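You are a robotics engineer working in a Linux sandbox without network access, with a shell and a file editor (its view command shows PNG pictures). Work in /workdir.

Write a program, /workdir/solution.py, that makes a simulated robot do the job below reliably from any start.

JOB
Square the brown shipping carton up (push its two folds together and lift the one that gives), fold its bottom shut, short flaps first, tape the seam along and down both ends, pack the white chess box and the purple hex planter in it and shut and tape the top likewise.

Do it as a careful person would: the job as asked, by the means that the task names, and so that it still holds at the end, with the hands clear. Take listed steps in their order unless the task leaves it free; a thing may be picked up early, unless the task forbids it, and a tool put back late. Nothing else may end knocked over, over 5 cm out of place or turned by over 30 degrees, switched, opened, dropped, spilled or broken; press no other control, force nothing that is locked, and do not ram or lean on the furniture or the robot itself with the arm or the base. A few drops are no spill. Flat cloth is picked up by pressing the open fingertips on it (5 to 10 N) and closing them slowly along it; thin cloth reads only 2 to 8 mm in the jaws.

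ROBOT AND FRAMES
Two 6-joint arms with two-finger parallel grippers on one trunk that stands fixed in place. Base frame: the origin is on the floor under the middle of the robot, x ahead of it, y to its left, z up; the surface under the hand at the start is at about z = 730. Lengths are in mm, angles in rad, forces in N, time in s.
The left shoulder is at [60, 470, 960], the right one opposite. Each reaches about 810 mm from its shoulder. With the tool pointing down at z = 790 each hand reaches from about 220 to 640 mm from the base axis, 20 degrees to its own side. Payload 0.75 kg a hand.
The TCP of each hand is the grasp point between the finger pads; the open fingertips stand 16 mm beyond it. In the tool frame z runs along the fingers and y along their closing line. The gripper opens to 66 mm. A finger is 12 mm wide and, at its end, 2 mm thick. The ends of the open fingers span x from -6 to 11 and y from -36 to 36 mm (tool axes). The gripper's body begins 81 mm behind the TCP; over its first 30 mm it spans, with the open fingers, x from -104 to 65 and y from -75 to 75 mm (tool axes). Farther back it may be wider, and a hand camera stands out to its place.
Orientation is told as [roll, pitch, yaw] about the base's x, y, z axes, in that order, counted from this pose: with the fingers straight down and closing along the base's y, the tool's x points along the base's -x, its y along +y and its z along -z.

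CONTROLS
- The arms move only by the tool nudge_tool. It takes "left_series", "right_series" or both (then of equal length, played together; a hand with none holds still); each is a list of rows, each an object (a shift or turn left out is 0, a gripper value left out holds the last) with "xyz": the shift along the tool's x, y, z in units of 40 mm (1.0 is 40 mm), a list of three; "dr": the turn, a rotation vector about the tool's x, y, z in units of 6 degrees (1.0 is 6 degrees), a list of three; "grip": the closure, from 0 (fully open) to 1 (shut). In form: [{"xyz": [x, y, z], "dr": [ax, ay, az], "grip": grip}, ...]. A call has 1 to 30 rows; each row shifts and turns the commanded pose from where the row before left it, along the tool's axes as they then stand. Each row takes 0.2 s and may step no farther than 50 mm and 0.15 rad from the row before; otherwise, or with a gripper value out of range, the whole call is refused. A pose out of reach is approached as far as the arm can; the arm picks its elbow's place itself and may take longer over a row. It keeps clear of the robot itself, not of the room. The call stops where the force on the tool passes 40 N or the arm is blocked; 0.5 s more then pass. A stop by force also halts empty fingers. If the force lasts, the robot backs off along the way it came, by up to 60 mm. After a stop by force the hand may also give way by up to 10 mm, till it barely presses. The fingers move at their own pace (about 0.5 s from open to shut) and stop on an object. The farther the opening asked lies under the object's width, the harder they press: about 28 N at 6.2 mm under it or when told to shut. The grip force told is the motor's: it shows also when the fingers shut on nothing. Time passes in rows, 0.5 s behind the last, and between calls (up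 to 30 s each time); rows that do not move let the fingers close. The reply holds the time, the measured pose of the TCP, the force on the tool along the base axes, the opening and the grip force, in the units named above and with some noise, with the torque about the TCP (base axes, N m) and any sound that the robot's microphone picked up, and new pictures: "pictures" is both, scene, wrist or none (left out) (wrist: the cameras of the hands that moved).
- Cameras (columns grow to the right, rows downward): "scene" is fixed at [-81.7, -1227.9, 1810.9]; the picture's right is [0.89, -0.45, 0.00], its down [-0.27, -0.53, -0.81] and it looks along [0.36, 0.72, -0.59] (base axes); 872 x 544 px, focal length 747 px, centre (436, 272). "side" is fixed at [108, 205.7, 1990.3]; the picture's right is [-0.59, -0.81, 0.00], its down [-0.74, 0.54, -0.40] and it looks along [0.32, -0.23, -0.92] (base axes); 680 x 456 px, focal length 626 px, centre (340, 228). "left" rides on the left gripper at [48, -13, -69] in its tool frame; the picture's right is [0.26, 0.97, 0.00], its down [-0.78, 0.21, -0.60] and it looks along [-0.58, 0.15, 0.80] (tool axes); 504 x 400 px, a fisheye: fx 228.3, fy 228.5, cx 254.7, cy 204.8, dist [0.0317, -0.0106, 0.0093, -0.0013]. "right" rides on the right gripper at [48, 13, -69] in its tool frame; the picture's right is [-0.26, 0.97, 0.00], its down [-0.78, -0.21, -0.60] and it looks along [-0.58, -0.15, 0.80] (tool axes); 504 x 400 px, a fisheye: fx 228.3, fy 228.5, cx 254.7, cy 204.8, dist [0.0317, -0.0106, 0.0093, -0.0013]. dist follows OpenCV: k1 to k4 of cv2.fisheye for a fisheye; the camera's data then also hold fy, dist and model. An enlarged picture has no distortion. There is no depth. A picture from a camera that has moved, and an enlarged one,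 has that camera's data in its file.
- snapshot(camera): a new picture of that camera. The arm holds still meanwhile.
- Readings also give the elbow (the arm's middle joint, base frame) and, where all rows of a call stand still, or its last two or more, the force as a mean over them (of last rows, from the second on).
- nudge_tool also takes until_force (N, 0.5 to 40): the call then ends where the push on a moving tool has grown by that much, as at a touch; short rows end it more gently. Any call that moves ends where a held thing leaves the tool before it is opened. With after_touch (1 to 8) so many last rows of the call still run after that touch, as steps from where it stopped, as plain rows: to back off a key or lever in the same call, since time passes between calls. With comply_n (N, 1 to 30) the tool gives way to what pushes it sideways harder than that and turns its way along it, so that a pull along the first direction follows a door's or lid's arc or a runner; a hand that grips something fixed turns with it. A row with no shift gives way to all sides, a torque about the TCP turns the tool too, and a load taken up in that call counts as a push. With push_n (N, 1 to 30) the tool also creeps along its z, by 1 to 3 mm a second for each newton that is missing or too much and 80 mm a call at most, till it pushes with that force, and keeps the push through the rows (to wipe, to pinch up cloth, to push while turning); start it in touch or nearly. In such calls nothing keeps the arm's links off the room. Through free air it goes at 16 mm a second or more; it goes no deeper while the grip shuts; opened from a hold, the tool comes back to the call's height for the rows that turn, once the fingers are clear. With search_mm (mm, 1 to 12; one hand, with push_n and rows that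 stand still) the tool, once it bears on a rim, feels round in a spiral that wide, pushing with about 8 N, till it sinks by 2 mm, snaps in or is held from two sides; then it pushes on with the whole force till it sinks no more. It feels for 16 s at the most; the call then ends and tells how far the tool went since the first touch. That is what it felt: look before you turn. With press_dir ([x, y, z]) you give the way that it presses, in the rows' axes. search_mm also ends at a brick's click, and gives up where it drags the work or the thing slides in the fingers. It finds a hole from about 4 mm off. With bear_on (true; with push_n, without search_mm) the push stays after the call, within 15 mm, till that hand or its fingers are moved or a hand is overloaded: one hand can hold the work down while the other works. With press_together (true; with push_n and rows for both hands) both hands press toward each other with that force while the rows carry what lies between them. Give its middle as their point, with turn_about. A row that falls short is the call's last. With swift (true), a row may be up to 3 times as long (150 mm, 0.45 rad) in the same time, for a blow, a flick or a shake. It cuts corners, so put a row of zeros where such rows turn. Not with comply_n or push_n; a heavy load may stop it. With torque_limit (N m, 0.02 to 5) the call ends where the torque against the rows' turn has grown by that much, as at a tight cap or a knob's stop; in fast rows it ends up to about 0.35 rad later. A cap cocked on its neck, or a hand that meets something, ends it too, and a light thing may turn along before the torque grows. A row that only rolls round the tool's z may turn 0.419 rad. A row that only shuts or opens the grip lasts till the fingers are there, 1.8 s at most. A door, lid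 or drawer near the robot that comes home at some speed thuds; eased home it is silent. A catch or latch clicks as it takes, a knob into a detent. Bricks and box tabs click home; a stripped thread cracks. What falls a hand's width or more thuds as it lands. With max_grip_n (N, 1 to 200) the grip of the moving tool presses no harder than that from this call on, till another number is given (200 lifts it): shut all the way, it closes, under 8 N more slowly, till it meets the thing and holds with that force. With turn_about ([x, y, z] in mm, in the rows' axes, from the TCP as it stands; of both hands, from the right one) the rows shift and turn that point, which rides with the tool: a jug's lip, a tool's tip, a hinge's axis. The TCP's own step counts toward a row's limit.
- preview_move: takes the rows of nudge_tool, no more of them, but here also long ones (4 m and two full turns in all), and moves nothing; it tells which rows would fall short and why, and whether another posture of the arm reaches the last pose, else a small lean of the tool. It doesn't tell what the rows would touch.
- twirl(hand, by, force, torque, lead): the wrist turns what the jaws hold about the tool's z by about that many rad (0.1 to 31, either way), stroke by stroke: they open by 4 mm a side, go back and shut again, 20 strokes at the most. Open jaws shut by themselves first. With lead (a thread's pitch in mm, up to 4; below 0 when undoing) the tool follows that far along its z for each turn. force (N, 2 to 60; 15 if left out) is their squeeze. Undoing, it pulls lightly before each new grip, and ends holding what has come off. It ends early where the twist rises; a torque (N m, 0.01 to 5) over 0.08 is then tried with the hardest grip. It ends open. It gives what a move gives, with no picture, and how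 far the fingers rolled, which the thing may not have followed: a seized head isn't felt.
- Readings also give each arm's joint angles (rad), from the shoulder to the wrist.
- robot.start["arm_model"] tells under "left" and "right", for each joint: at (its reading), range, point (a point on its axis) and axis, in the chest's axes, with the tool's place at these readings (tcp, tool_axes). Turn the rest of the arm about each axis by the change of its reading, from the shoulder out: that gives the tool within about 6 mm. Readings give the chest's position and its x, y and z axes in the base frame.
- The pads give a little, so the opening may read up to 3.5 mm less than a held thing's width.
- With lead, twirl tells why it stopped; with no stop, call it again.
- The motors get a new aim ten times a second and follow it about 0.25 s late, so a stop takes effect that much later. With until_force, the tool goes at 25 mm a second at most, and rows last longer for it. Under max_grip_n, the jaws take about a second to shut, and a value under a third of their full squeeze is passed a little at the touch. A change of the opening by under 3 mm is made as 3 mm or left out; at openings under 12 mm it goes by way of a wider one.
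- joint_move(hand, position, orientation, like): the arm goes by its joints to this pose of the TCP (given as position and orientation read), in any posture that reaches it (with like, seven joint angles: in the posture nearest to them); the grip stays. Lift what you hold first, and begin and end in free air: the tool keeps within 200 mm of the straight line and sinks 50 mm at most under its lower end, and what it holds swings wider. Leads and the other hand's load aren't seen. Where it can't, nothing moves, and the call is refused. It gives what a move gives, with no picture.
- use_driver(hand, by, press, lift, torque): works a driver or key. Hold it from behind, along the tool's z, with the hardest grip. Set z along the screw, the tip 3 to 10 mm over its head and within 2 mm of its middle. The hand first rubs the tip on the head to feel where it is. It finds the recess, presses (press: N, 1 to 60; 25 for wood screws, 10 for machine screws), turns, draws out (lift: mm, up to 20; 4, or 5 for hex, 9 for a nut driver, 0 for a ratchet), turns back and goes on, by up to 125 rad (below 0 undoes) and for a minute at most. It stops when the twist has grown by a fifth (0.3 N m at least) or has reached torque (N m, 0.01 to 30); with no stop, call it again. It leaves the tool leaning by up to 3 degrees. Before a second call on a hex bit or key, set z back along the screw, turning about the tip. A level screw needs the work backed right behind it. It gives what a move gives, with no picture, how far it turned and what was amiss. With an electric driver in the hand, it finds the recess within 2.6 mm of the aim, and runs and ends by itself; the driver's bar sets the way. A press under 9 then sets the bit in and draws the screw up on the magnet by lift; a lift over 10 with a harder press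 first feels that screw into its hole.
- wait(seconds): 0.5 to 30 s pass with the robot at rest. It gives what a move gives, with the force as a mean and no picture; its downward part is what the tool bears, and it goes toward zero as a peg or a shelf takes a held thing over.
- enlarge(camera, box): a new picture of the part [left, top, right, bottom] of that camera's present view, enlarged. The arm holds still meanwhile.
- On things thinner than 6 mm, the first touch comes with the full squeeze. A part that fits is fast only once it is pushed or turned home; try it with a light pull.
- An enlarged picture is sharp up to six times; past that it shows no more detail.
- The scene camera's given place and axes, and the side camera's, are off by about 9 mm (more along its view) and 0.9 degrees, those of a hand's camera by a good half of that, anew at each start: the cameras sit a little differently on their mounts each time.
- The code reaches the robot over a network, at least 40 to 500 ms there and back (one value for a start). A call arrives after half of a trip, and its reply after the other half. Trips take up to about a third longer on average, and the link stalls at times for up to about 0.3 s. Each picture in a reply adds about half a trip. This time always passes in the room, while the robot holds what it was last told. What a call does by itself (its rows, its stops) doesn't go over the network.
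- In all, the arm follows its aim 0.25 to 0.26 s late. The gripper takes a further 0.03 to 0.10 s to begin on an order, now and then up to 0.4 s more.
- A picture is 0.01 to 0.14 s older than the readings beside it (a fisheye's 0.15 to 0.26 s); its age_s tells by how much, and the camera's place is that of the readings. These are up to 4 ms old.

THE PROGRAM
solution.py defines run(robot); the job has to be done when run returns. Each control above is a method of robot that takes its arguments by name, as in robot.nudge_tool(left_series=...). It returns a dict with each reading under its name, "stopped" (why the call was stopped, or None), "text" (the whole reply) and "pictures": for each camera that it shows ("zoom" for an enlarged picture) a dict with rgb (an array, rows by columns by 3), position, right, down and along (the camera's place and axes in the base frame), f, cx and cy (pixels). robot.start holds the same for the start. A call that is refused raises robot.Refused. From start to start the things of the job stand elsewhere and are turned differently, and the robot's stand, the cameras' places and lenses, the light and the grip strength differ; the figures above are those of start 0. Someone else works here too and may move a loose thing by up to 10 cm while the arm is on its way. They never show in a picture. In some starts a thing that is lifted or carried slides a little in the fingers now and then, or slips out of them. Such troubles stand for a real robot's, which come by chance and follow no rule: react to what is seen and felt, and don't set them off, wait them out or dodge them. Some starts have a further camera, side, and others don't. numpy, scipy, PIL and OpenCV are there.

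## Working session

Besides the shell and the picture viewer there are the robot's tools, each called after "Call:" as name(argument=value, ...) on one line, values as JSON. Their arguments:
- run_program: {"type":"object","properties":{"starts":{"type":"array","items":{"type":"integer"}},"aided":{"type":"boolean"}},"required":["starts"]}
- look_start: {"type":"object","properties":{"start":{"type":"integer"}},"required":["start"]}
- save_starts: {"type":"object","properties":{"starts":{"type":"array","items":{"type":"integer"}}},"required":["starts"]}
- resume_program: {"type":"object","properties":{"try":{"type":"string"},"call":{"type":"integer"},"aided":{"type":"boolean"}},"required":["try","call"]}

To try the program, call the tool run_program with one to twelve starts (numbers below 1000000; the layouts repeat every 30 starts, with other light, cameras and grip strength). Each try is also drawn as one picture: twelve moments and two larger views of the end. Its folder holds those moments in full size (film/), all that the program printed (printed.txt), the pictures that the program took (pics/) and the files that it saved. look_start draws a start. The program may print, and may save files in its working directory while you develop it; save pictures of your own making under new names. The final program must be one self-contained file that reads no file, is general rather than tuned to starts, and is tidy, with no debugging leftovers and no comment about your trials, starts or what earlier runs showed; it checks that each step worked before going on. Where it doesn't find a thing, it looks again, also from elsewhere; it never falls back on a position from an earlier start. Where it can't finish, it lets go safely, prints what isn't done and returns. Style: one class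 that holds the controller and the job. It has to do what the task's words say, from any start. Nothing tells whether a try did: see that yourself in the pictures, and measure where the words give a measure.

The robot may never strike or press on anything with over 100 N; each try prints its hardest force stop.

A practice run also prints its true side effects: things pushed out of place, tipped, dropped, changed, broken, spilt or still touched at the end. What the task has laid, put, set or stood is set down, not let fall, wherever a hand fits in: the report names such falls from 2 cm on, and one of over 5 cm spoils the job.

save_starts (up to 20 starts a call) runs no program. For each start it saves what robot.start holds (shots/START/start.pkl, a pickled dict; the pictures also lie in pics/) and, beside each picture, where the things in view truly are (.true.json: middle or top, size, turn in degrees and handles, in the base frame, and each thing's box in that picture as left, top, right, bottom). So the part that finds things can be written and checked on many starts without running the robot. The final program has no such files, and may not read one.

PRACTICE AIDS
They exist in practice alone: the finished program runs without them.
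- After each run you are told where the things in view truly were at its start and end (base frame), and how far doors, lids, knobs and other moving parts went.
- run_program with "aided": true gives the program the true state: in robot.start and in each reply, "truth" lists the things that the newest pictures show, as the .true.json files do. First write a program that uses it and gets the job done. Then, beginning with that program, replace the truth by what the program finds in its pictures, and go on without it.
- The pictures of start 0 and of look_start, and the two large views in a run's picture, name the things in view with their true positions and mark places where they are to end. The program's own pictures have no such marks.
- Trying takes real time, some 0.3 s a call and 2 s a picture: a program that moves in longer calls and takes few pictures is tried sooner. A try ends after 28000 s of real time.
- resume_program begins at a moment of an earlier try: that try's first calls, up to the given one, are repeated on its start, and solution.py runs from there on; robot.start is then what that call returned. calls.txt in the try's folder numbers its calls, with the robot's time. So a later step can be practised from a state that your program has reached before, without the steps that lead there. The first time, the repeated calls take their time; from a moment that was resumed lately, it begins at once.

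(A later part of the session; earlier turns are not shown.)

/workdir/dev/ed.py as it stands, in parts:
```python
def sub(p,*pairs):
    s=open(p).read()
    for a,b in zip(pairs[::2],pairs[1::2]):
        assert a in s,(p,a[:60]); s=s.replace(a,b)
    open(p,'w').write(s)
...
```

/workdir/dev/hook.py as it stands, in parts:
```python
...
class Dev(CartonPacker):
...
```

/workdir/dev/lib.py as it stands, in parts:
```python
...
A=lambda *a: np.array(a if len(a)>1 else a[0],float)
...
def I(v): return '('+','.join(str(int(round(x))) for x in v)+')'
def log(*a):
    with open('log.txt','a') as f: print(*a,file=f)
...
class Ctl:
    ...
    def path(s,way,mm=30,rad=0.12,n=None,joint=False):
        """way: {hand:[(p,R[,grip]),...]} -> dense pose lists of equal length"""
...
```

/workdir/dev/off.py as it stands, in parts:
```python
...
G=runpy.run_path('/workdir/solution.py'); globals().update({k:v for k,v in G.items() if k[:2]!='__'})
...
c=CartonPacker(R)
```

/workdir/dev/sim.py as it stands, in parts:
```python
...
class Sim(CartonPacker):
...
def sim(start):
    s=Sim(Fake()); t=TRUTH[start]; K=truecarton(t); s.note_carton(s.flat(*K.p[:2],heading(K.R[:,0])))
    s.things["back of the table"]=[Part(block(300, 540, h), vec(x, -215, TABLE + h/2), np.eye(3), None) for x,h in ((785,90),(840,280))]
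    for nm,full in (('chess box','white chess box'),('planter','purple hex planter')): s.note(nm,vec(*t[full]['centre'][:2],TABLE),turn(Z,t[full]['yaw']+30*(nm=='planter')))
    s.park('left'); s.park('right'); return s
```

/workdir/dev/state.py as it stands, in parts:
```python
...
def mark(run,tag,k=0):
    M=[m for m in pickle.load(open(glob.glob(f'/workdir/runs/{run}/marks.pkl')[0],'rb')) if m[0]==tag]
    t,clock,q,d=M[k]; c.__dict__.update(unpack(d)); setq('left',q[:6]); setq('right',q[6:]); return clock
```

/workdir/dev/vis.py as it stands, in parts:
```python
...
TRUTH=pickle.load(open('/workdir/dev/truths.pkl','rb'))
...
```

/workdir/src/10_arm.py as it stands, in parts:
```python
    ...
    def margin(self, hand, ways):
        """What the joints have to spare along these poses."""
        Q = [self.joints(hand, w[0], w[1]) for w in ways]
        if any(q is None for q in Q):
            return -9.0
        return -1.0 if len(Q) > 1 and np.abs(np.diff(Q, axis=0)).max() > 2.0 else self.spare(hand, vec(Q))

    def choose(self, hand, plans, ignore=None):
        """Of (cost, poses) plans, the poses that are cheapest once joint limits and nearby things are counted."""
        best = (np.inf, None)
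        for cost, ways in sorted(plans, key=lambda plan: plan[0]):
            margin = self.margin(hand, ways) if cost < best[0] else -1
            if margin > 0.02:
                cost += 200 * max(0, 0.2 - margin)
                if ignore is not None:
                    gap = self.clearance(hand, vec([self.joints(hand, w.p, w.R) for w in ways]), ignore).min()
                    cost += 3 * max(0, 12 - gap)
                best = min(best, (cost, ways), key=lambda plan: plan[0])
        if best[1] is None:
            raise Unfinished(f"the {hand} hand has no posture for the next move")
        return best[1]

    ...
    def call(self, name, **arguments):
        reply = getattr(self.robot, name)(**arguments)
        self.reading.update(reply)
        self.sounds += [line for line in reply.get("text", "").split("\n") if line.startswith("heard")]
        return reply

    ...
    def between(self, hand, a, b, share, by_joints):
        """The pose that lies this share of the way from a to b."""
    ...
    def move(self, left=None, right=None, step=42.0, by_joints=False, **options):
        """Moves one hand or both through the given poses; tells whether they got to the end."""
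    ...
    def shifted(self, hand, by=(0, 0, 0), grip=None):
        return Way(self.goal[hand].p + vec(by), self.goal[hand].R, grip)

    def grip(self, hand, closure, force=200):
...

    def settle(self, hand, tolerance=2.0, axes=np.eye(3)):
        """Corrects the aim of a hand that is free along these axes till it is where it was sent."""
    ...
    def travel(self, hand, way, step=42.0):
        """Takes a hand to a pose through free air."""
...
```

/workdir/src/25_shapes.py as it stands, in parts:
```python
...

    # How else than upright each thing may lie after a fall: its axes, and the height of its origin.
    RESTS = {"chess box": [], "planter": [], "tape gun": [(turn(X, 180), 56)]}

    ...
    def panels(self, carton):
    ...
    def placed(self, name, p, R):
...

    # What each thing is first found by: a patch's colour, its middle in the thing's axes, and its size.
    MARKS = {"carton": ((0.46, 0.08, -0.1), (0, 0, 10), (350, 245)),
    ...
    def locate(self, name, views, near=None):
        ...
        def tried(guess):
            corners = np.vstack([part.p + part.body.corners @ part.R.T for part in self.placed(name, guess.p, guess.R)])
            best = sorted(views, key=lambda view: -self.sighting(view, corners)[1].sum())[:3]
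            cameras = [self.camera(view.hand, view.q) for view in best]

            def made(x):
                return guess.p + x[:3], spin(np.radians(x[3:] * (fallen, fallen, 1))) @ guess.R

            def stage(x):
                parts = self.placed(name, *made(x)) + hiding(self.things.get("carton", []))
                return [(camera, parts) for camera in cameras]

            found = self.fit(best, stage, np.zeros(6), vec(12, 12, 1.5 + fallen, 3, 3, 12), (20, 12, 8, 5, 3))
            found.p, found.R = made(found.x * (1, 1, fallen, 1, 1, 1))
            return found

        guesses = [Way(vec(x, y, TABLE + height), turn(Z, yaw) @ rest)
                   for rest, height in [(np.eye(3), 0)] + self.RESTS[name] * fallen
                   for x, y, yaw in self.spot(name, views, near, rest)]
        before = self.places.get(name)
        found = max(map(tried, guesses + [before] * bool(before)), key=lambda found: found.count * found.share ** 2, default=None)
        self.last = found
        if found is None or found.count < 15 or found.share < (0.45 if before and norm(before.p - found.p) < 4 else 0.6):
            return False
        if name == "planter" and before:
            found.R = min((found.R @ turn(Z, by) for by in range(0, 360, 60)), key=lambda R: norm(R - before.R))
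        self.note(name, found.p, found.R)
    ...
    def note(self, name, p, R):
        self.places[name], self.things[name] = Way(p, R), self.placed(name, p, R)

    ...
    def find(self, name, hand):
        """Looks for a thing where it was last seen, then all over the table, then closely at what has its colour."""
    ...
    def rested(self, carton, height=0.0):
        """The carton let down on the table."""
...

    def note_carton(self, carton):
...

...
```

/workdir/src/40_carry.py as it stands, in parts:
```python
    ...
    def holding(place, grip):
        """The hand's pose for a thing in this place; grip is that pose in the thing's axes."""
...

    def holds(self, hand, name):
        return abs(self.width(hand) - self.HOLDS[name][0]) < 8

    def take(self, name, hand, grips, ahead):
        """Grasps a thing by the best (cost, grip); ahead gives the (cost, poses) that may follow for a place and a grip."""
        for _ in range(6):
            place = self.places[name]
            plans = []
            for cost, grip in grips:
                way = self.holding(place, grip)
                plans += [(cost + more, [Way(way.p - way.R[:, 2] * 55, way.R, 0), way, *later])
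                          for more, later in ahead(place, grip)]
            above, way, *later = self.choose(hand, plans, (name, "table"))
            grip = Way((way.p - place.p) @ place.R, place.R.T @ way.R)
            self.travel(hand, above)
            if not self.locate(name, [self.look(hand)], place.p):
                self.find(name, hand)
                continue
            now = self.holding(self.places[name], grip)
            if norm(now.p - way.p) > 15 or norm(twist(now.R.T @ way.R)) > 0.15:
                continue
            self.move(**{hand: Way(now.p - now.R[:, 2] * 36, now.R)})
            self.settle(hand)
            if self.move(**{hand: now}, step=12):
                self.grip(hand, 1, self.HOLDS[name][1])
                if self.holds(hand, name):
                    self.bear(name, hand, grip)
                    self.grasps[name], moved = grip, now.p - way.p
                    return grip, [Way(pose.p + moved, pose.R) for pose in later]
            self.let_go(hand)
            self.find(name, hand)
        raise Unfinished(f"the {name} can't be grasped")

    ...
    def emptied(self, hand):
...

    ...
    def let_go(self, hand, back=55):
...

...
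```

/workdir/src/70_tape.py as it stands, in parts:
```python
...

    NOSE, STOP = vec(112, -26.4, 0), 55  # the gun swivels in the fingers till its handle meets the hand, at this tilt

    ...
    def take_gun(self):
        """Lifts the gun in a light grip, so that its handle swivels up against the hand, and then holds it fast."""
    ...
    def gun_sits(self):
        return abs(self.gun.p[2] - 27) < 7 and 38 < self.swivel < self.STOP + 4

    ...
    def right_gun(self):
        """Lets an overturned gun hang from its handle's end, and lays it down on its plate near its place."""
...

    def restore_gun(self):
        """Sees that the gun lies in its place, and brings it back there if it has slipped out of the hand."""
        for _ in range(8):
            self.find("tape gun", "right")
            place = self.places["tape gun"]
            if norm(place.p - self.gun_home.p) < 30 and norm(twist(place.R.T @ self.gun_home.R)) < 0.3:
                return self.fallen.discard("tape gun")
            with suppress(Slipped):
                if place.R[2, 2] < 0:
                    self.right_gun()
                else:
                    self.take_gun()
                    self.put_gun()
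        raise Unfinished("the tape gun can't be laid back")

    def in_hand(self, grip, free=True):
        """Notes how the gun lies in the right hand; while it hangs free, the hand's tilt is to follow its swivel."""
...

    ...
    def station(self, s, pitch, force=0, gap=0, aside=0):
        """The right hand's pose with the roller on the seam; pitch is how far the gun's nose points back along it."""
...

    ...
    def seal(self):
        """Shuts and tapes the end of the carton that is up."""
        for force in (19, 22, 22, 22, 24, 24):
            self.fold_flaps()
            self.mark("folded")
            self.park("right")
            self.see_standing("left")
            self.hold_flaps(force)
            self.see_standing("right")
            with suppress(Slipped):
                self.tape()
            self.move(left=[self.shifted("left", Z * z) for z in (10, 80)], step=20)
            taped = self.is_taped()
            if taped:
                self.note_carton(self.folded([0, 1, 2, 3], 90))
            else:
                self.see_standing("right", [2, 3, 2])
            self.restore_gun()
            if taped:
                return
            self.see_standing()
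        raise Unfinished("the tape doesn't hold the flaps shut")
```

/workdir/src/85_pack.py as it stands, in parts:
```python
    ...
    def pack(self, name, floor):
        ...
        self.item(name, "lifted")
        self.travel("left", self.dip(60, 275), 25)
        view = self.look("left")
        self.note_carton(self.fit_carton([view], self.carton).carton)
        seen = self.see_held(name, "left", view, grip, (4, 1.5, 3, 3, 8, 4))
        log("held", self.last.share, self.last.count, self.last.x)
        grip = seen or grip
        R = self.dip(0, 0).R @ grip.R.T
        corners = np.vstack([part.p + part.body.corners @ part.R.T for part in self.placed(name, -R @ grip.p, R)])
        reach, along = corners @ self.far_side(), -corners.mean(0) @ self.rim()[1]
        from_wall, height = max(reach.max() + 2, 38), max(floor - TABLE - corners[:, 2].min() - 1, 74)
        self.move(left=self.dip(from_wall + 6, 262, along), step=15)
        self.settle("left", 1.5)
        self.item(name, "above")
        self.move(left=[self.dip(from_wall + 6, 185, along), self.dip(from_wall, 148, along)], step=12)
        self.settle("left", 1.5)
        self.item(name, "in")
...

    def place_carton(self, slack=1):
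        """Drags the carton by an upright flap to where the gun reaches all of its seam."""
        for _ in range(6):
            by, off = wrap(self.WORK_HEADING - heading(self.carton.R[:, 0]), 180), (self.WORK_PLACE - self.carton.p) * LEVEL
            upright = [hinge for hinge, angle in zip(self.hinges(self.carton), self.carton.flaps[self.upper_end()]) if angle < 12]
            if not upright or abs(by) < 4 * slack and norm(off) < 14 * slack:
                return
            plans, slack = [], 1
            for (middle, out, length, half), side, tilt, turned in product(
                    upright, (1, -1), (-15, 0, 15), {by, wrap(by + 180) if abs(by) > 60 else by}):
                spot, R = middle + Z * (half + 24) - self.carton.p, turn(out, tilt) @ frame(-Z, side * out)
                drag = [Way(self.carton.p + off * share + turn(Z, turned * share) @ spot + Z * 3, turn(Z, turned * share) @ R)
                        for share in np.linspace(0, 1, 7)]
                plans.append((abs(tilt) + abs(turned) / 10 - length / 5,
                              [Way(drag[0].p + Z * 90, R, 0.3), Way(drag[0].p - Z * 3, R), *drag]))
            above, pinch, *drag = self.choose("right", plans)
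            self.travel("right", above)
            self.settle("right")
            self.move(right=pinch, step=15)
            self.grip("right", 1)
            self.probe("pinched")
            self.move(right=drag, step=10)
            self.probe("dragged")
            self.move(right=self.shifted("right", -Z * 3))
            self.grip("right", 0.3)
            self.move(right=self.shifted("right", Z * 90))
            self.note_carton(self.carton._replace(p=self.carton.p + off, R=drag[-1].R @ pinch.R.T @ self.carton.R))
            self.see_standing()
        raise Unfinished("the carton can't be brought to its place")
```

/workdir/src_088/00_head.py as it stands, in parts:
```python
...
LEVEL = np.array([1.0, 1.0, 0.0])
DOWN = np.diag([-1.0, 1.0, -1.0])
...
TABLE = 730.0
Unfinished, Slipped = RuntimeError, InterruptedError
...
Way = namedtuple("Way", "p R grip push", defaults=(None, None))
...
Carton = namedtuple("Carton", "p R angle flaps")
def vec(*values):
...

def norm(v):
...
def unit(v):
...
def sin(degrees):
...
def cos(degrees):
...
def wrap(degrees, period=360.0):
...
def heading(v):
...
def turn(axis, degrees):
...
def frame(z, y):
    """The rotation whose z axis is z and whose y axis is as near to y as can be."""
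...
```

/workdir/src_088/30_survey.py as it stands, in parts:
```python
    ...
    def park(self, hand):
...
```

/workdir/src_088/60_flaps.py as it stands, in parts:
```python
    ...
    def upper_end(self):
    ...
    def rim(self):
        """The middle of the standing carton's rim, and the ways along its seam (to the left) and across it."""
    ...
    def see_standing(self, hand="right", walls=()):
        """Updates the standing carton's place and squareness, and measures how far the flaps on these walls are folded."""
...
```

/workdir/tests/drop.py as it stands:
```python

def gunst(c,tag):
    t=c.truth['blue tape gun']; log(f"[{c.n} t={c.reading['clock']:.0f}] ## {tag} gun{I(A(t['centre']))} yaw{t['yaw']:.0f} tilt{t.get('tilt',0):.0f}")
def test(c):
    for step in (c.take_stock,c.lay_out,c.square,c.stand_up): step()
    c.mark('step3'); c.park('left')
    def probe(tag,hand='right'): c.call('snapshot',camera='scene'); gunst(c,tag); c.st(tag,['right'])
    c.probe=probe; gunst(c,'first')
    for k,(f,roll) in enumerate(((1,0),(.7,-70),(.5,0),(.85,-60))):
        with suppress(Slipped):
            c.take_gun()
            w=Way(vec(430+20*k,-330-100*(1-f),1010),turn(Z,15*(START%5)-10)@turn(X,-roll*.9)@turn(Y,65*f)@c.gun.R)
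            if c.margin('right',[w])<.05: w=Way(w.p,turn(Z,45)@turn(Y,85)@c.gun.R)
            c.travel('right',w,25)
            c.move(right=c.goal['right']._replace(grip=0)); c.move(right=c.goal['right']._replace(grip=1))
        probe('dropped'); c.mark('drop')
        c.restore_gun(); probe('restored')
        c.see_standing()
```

View /workdir/view/a.png

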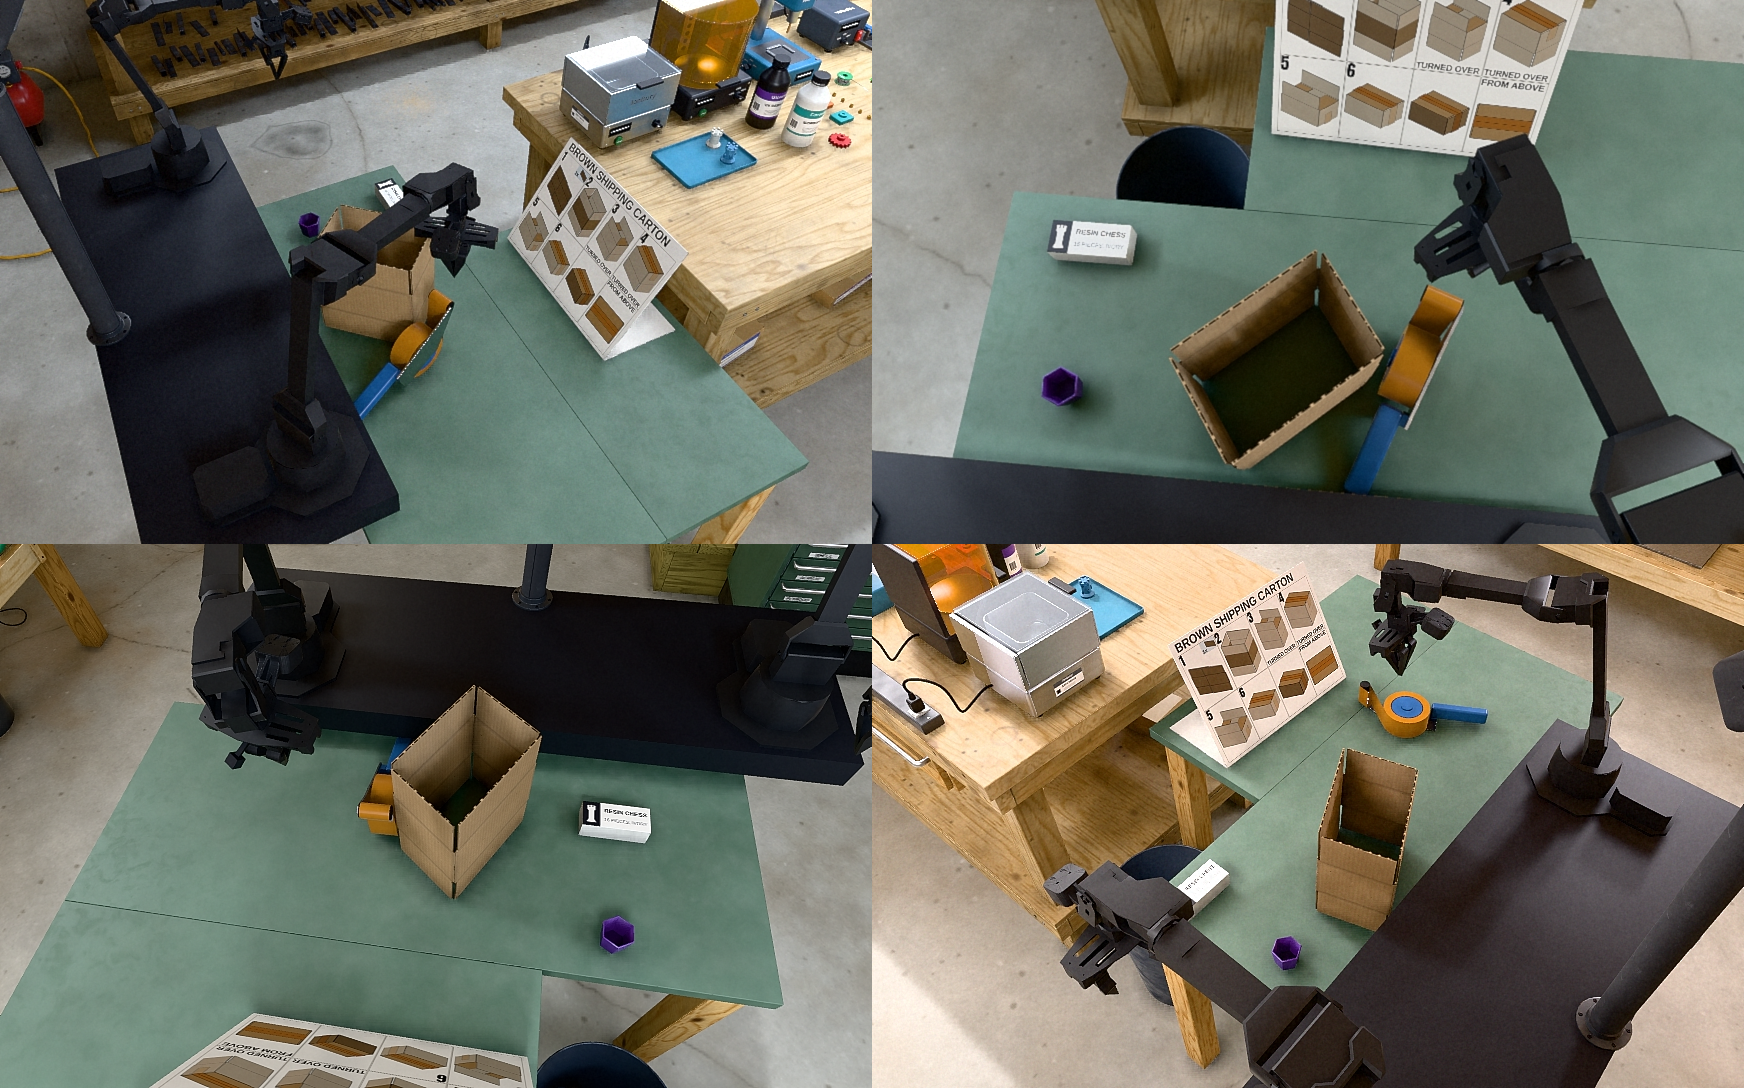

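```bash
cd /workdir
python3 - <<'E'
import sys; sys.path.insert(0,'dev')
from ed import *
sub('src/10_arm.py','''                    cost += 3 * max(0, 12 - gap)
''','''                    cost += 3 * max(0, 12 - gap) if gap > -20 else np.inf
''')
sub('src/25_shapes.py','''"tape gun": [(turn(X, 180), 56)]}''','''
             "tape gun": [turn(X, 180), turn(Y, -21) @ turn(X, -90), turn(Y, -6.5) @ turn(X, 90)]}''',
'''after a fall: its axes, and the height of its origin.''','''after a fall.''',
'''    # What each thing is first found by''','''    def corners(self, name, p, R):
        return np.vstack([part.p + part.body.corners @ part.R.T for part in self.placed(name, p, R)])

    def lying(self, name, p, R):
        """The place of a thing that is turned so and has been let down on the table."""
        return Way(p * LEVEL + Z * (TABLE - min(self.corners(name, 0, R)[:, 2].min(), 0)), R)

    # What each thing is first found by''',
'''            corners = np.vstack([part.p + part.body.corners @ part.R.T for part in self.placed(name, guess.p, guess.R)])
''','''            corners = self.corners(name, guess.p, guess.R)
''',
'''        guesses = [Way(vec(x, y, TABLE + height), turn(Z, yaw) @ rest)
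                   for rest, height in [(np.eye(3), 0)] + self.RESTS[name] * fallen
''','''        guesses = [self.lying(name, vec(x, y, 0), turn(Z, yaw) @ rest) for rest in [np.eye(3)] + self.RESTS[name] * fallen
''')
sub('src/85_pack.py','''np.vstack([part.p + part.body.corners @ part.R.T for part in self.placed(name, -R @ grip.p, R)])''','''self.corners(name, -R @ grip.p, R)''')
sub('src/40_carry.py','''    def holds(self, hand, name):
        return abs(self.width(hand) - self.HOLDS[name][0]) < 8

    def take(self, name, hand, grips, ahead):''','''    def take(self, name, hand, grips, ahead, width=None):''',
'if self.holds(hand, name):','if abs(self.width(hand) - (width or self.HOLDS[name][0])) < 8:')
sub('src/70_tape.py','abs(self.gun.p[2] - 27) < 7 and','self.gun.p[2] < 35 and',
'''    def restore_gun(self):''','''    def fetch_gun(self, on_edge):
        """Carries the fallen gun into the open; one that stands on its edge is tipped toward its plate there."""
        R = self.places["tape gun"].R
        nose = unit(R[:, 0] * LEVEL)
        point, line, width = (Z * 27 + R[2] * 38, R[:, 2], 52) if on_edge else (vec(-92, -26.4, 28), R[:, 1], None)
        grips = [(abs(tilt - 20) + 3 * abs(skew), Way(point, R.T @ turn(Z, skew) @ frame(nose * sin(tilt) - Z * cos(tilt), side * line)))
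                 for side in (1, -1) for tilt in range(0, 41, 10) for skew in (0, -5, 5)]

        def carrying(place, grip):
            for by in (0, -30, 30):
                tipped = turn(Z, by) @ turn(np.cross(R[:, 2], Z), 45) if on_edge else turn(Z, by)
                end = self.lying("tape gun", self.OPEN + turn(Z, by) @ nose * 35, tipped @ place.R)
                yield abs(by), [self.holding(Way(at.p + Z * lift, at.R), grip) for at, lift in ((place, 150), (end, 150), (end, 0))]

        grip, (lifted, above, down) = self.take("tape gun", "right", grips, carrying, width)
        self.grip("right", 1)
        self.move(right=lifted, step=12)
        self.probe("hanging")
        self.travel("right", above, 25)
        self.move(right=down, step=10)
        self.probe("laid")
        self.note("tape gun", *self.lying("tape gun", self.OPEN, down.R @ grip.R.T)[:2])
        self.let_go("right")

    def restore_gun(self):''',
'''            with suppress(Slipped):
                if place.R[2, 2] < 0:
''','''            on_edge = abs(place.R[2, 2]) < 0.5
            with suppress(Slipped):
                if on_edge or self.corners("tape gun", *place[:2])[:, 0].min() < 270 or norm((place.p - self.carton.p)[:2]) < 330:
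                    self.fetch_gun(on_edge)
                elif place.R[2, 2] < 0:
''',
'''    NOSE, STOP =''','''    OPEN = vec(490, -570, TABLE)
    NOSE, STOP =''',
'for _ in range(8):\n            self.find("tape gun"','for _ in range(10):\n            self.find("tape gun"')
between('src/85_pack.py','    def place_carton(self',None,'''    def place_carton(self, slack=1):
        """Drags the carton by a flap that stands up to where the gun reaches all of its seam."""
        for _ in range(6):
            by, off = wrap(self.WORK_HEADING - heading(self.carton.R[:, 0]), 180), (self.WORK_PLACE - self.carton.p) * LEVEL
            end = self.upper_end()
            flaps = [(flap, angle) for flap, angle in zip(self.panels(self.carton)[1 + end::3], self.carton.flaps[end]) if angle < 55]
            if not flaps or abs(by) < 4 * slack and norm(off) < 14 * slack:
                return
            plans, slack = [], 1
            for (flap, angle), side, tilt, turned in product(flaps, (1, -1), (-15, 0, 15), {by, wrap(by + 180) if abs(by) > 60 else by}):
                _, reach, face = flap.R.T
                spot, R = flap.p + reach * (0.8 * angle - 12) - self.carton.p, turn(face, tilt) @ frame(-reach, side * face)
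                drag = [Way(self.carton.p + off * share + turn(Z, turned * share) @ spot + Z * 3, turn(Z, turned * share) @ R)
                        for share in np.linspace(0, 1, 7)]
                plans.append((abs(tilt) + abs(turned) / 10 - flap.body.half[0] / 2.5 + 2 * angle,
                              [Way(drag[0].p + reach * 90, R, 0.3 + angle / 150), Way(drag[0].p - Z * 3, R), *drag]))
            above, pinch, *drag = self.choose("right", plans)
            self.travel("right", above)
            self.settle("right")
            self.move(right=pinch, step=15)
            self.grip("right", 1)
            self.probe("pinched")
            self.move(right=drag, step=10)
            self.probe("dragged")
            self.move(right=self.shifted("right", -Z * 3))
            self.grip("right", above.grip)
            turned = drag[-1].R @ pinch.R.T
            self.move(right=self.shifted("right", turned @ (above.p - pinch.p)))
            self.note_carton(self.carton._replace(p=self.carton.p + off, R=turned @ self.carton.R))
            self.see_standing("right", [wall for wall in (2, 3) if self.carton.flaps[end, wall] > 12])
        raise Unfinished("the carton can't be brought to its place")
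''')
sub('src/70_tape.py','''            self.see_standing()
        raise Unfinished("the tape''','''            self.see_standing()
            self.place_carton(2)
        raise Unfinished("the tape''')
open('tests/drop.py','w').write('''
def gunst(c,tag):
    t=c.truth['blue tape gun']; log(f"[{c.n} t={c.reading['clock']:.0f}] ## {tag} gun{I(A(t['centre']))} yaw{t['yaw']:.0f} tilt{t.get('tilt',0):.0f}")
def gprobe(c,tag,hand='right'): c.call('snapshot',camera='scene'); gunst(c,tag+f" w{c.width('right'):.0f}")
def test(c):
    for step in (c.take_stock,c.lay_out,c.square,c.stand_up,c.fold_flaps): step()
    c.mark('folded'); c.park('left')
    keep=c.WORK_PLACE,c.WORK_HEADING
    c.WORK_PLACE=keep[0]+vec(30,-25,0); c.WORK_HEADING=keep[1]+8; c.place_carton()
    c.WORK_PLACE,c.WORK_HEADING=keep; c.place_carton(); c.mark('back')
    Dev.probe=gprobe; gunst(c,'first')
    for k in range(4):
        with suppress(Slipped):
            c.take_gun()
            w=c.station(-125,-45,0,50); _,along,across=c.rim(); lean=(35,35,10,25)[k]
            w=Way(w.p+Z*10-across*(120,200,150,180)[k],turn(along,lean)@w.R)
            if k==1: w=Way(vec(520,-450,960),turn(Y,30)@turn(X,-100)@c.gun.R)
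            if c.margin('right',[w])<.05: w=Way(vec(480,-420,1000),turn(Z,45)@turn(Y,88)@c.gun.R)
            c.travel('right',w,25)
            c.move(right=c.goal['right']._replace(grip=0)); c.move(right=c.goal['right']._replace(grip=1))
        c.probe('dropped'); c.mark('drop')
        c.restore_gun(); c.probe('restored')
        c.see_standing()
''')
E
sed -i 's/"planter": \[\], $/"planter": [],/' src/25_shapes.py; tools/build && cat > /tmp/g5.py <<'E'
exec(open('/workdir/dev/vis.py').read()); exec(open('/workdir/dev/sim.py').read())
import time,traceback
Sim.see_gun=lambda s,free=True: s.in_hand(Way(vec(-80,-27,27),turn(Y,-54)@DOWN@turn(Z,180)))
Sim.check_hands=lambda s:None
Sim.find=lambda s,*a:None
for st in [k for k in TRUTH if 'blue tape gun' in TRUTH[k]]:
    s=sim(st); g=TRUTH[st]['blue tape gun']; G=turn(Z,g['yaw'])
    s.gun_home=Way((vec(g['centre'])+G@vec(35.5,8.5,0))*LEVEL+Z*TABLE,G)
    s.note_carton(s.rested(Carton(s.WORK_PLACE,turn(Z,-42)@turn(X,-90),90.,vec([(88,88,43,43),(0,0,0,0)]))))
    d=np.random.default_rng(st); out=f'{st}'
    for rest in [np.eye(3)]+s.RESTS['tape gun']:
        p=vec(d.uniform(350,560),d.uniform(-480,-320),TABLE); yaw=d.uniform(-180,180); edge=abs(rest[2,2])<.5
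        s.note('tape gun',*s.lying('tape gun',p,turn(Z,yaw)@rest)[:2]); out+=f' | {p[:2].round()} {yaw:.0f}'
        s.robot.stop['right']=52 if edge else 22; s.emptied('right'); s.park('right')
        try:
            s.fetch_gun(edge); out+=' ok'; P=s.places['tape gun']; s.robot.stop['right']=22
            if edge: s.note('tape gun',P.p*LEVEL+Z*TABLE,turn(Z,heading(P.R[:,0])))
            if rest[2,2]<-.5: s.right_gun(); out+=' ok'
            s.take_gun(); out+=' ok'
        except Unfinished as e: out+=' '+str(e)[15:30]
    print(out)
E
python3 /tmp/g5.py
```

```text
1868 solution.py
0 | [ 484. -437.] -165 ok ok | [ 353. -350.] 149 ok ok ok | [ 477. -363.] 16 ok ok | [ 546. -349.] -179 ok ok
1 | [ 457. -328.] -128 ok ok | [ 549. -430.] -28 ok ok ok | [ 524. -415.] 18 ok ok | [ 356. -359.] 14 ok ok
2 | [ 405. -432.] 113 ok ok | [ 369. -384.] 82 ok ok ok | [ 389. -471.] -81 ok ok | [ 488. -390.] -126 ok ok
3 | [ 368. -442.] 108 ok ok | [ 472. -465.] -24 ok ok ok | [ 451. -454.] 84 ok ok | [ 374. -417.] 6 ok ok
4 | [ 548. -398.] 171 has no posture  | [ 367. -383.] -44 ok ok ok | [ 518. -452.] 134 ok ok | [ 464. -336.] -8 ok ok
5 | [ 519. -351.] 6 ok ok | [ 410. -471.] -42 ok ok ok | [ 436. -473.] -162 ok ok | [ 560. -376.] -96 ok ok
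6 | [ 463. -425.] -47 ok ok | [ 429. -322.] 48 ok ok ok | [ 492. -427.] 65 ok ok | [ 376. -472.] 126 ok ok
7 | [ 481. -336.] 99 ok ok | [ 397. -432.] 134 ok ok ok | [ 351. -349.] 107 ok ok | [ 448. -432.] -80 ok ok
8 | [ 419. -322.] -65 has no posture  | [ 516. -341.] -39 ok ok ok | [ 442. -420.] -141 ok ok | [ 451. -441.] -87 ok ok
9 | [ 533. -434.] 37 ok ok | [ 513. -365.] 150 ok ok ok | [ 531. -333.] -170 ok ok | [ 442. -402.] -157 ok ok
10 | [ 551. -447.] 118 ok ok | [ 381. -398.] -131 ok ok ok | [ 495. -345.] -27 ok ok | [ 551. -348.] -58 ok ok
11 | [ 377. -400.] 37 ok ok | [ 356. -456.] 154 ok ok ok | [ 365. -459.] 161 ok ok | [ 481. -421.] 4 ok ok
12 | [ 403. -329.] -112 has no posture  | [ 388. -424.] -97 ok ok ok | [ 491. -462.] 143 ok ok | [ 530. -480.] 15 ok ok
13 | [ 532. -343.] 112 has no posture  | [ 405. -468.] 161 ok ok ok | [ 479. -480.] 148 ok ok | [ 557. -434.] 113 ok ok
14 | [ 525. -422.] 73 ok ok | [ 531. -377.] 17 ok ok ok | [ 510. -365.] -12 ok ok | [ 470. -361.] -157 ok ok
15 | [ 495. -349.] -56 ok ok | [ 359. -389.] -127 ok ok ok | [ 501. -425.] -15 ok ok | [ 555. -355.] 124 ok ok
19 | [ 438. -332.] -81 has no posture  | [ 363. -430.] 79 ok ok ok | [ 514. -394.] -68 ok ok | [ 542. -332.] -23 ok ok
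20 | [ 409. -406.] -136 ok ok | [ 460. -415.] -154 ok ok ok | [ 371. -322.] 70 ok ok | [ 444. -378.] -83 ok ok
21 | [ 514. -383.] 76 ok ok | [ 369. -379.] 173 ok ok ok | [ 439. -462.] 165 ok ok | [ 492. -448.] 62 ok ok
22 | [ 427. -448.] -148 ok ok | [ 487. -407.] 176 ok ok ok | [ 529. -346.] -161 ok ok | [ 467. -383.] -162 ok ok
23 | [ 496. -377.] -134 ok ok | [ 374. -375.] 127 ok ok ok | [ 392. -445.] 78 ok ok | [ 449. -414.] -54 ok ok
28 | [ 529. -338.] 96 ok ok | [ 357. -472.] -61 ok ok ok | [ 534. -328.] 12 ok ok | [ 515. -427.] 115 ok ok
29 | [ 361. -399.] 7 ok ok | [ 406. -459.] -173 ok ok ok | [ 433. -419.] -172 ok ok | [ 400. -354.] 42 ok ok
```

```bash
cd /workdir; ls; ls src tests tools dev; wc -l src/*.py; cat tests/drop.py; cat tests/all.py; cat tools/build
```

```text
dev
pics
runs
shots
solution.py
src
src_087
src_088
start0
tests
tools
view
dev:
__pycache__
cam.py
clear.py
data.py
ed.py
fake.py
flip.py
gun.py
hook.py
lib.py
off.py
reach.py
sim.py
state.py
steps.py
truths.pkl
vis.py

src:
00_head.py
10_arm.py
20_see.py
25_shapes.py
30_survey.py
40_carry.py
50_flat.py
60_flaps.py
70_tape.py
80_flip.py
85_pack.py
90_job.py
99_tail.py

tests:
all.py
common.py
drop.py
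flip.py
open.py
t.py
v.py

tools:
bird.py
build
handgrid.py
ident.py
l
lg
lgs
mont.py
s
sum
summ.py
   120 src/00_head.py
   337 src/10_arm.py
   230 src/20_see.py
   154 src/25_shapes.py
    97 src/30_survey.py
   135 src/40_carry.py
   198 src/50_flat.py
    87 src/60_flaps.py
   335 src/70_tape.py
    55 src/80_flip.py
   123 src/85_pack.py
    41 src/90_job.py
     3 src/99_tail.py
  1915 total

def gunst(c,tag):
    t=c.truth['blue tape gun']; log(f"[{c.n} t={c.reading['clock']:.0f}] ## {tag} gun{I(A(t['centre']))} yaw{t['yaw']:.0f} tilt{t.get('tilt',0):.0f}")
def gprobe(c,tag,hand='right'): c.call('snapshot',camera='scene'); gunst(c,tag+f" w{c.width('right'):.0f}")
def test(c):
    for step in (c.take_stock,c.lay_out,c.square,c.stand_up,c.fold_flaps): step()
    c.mark('folded'); c.park('left')
    keep=c.WORK_PLACE,c.WORK_HEADING
    c.WORK_PLACE=keep[0]+vec(30,-25,0); c.WORK_HEADING=keep[1]+8; c.place_carton()
    c.WORK_PLACE,c.WORK_HEADING=keep; c.place_carton(); c.mark('back')
    Dev.probe=gprobe; gunst(c,'first')
    for k in range(4):
        with suppress(Slipped):
            c.take_gun()
            w=c.station(-125,-45,0,50); _,along,across=c.rim(); lean=(35,35,10,25)[k]
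            w=Way(w.p+Z*10-across*(120,200,150,180)[k],turn(along,lean)@w.R)
            if k==1: w=Way(vec(520,-450,960),turn(Y,30)@turn(X,-100)@c.gun.R)
            if c.margin('right',[w])<.05: w=Way(vec(480,-420,1000),turn(Z,45)@turn(Y,88)@c.gun.R)
            c.travel('right',w,25)
            c.move(right=c.goal['right']._replace(grip=0)); c.move(right=c.goal['right']._replace(grip=1))
        c.probe('dropped'); c.mark('drop')
        c.restore_gun(); c.probe('restored')
        c.see_standing()
def test(c):
    c.run()
#!/bin/bash
# build [test.py]: the final program, or with the development hook and a test
cd /workdir
if [ -n "$1" ]; then cat $(ls src/*.py | grep -v 99_) dev/hook.py "$1" > solution.py
else cat src/*.py | grep -vE '^\s*(self\.(probe|mark|roller|item)\(|log\(|self\.last = |if index < self\.first)' > solution.py; fi
python3 -c "import ast;ast.parse(open('solution.py').read())" && wc -l solution.py
```

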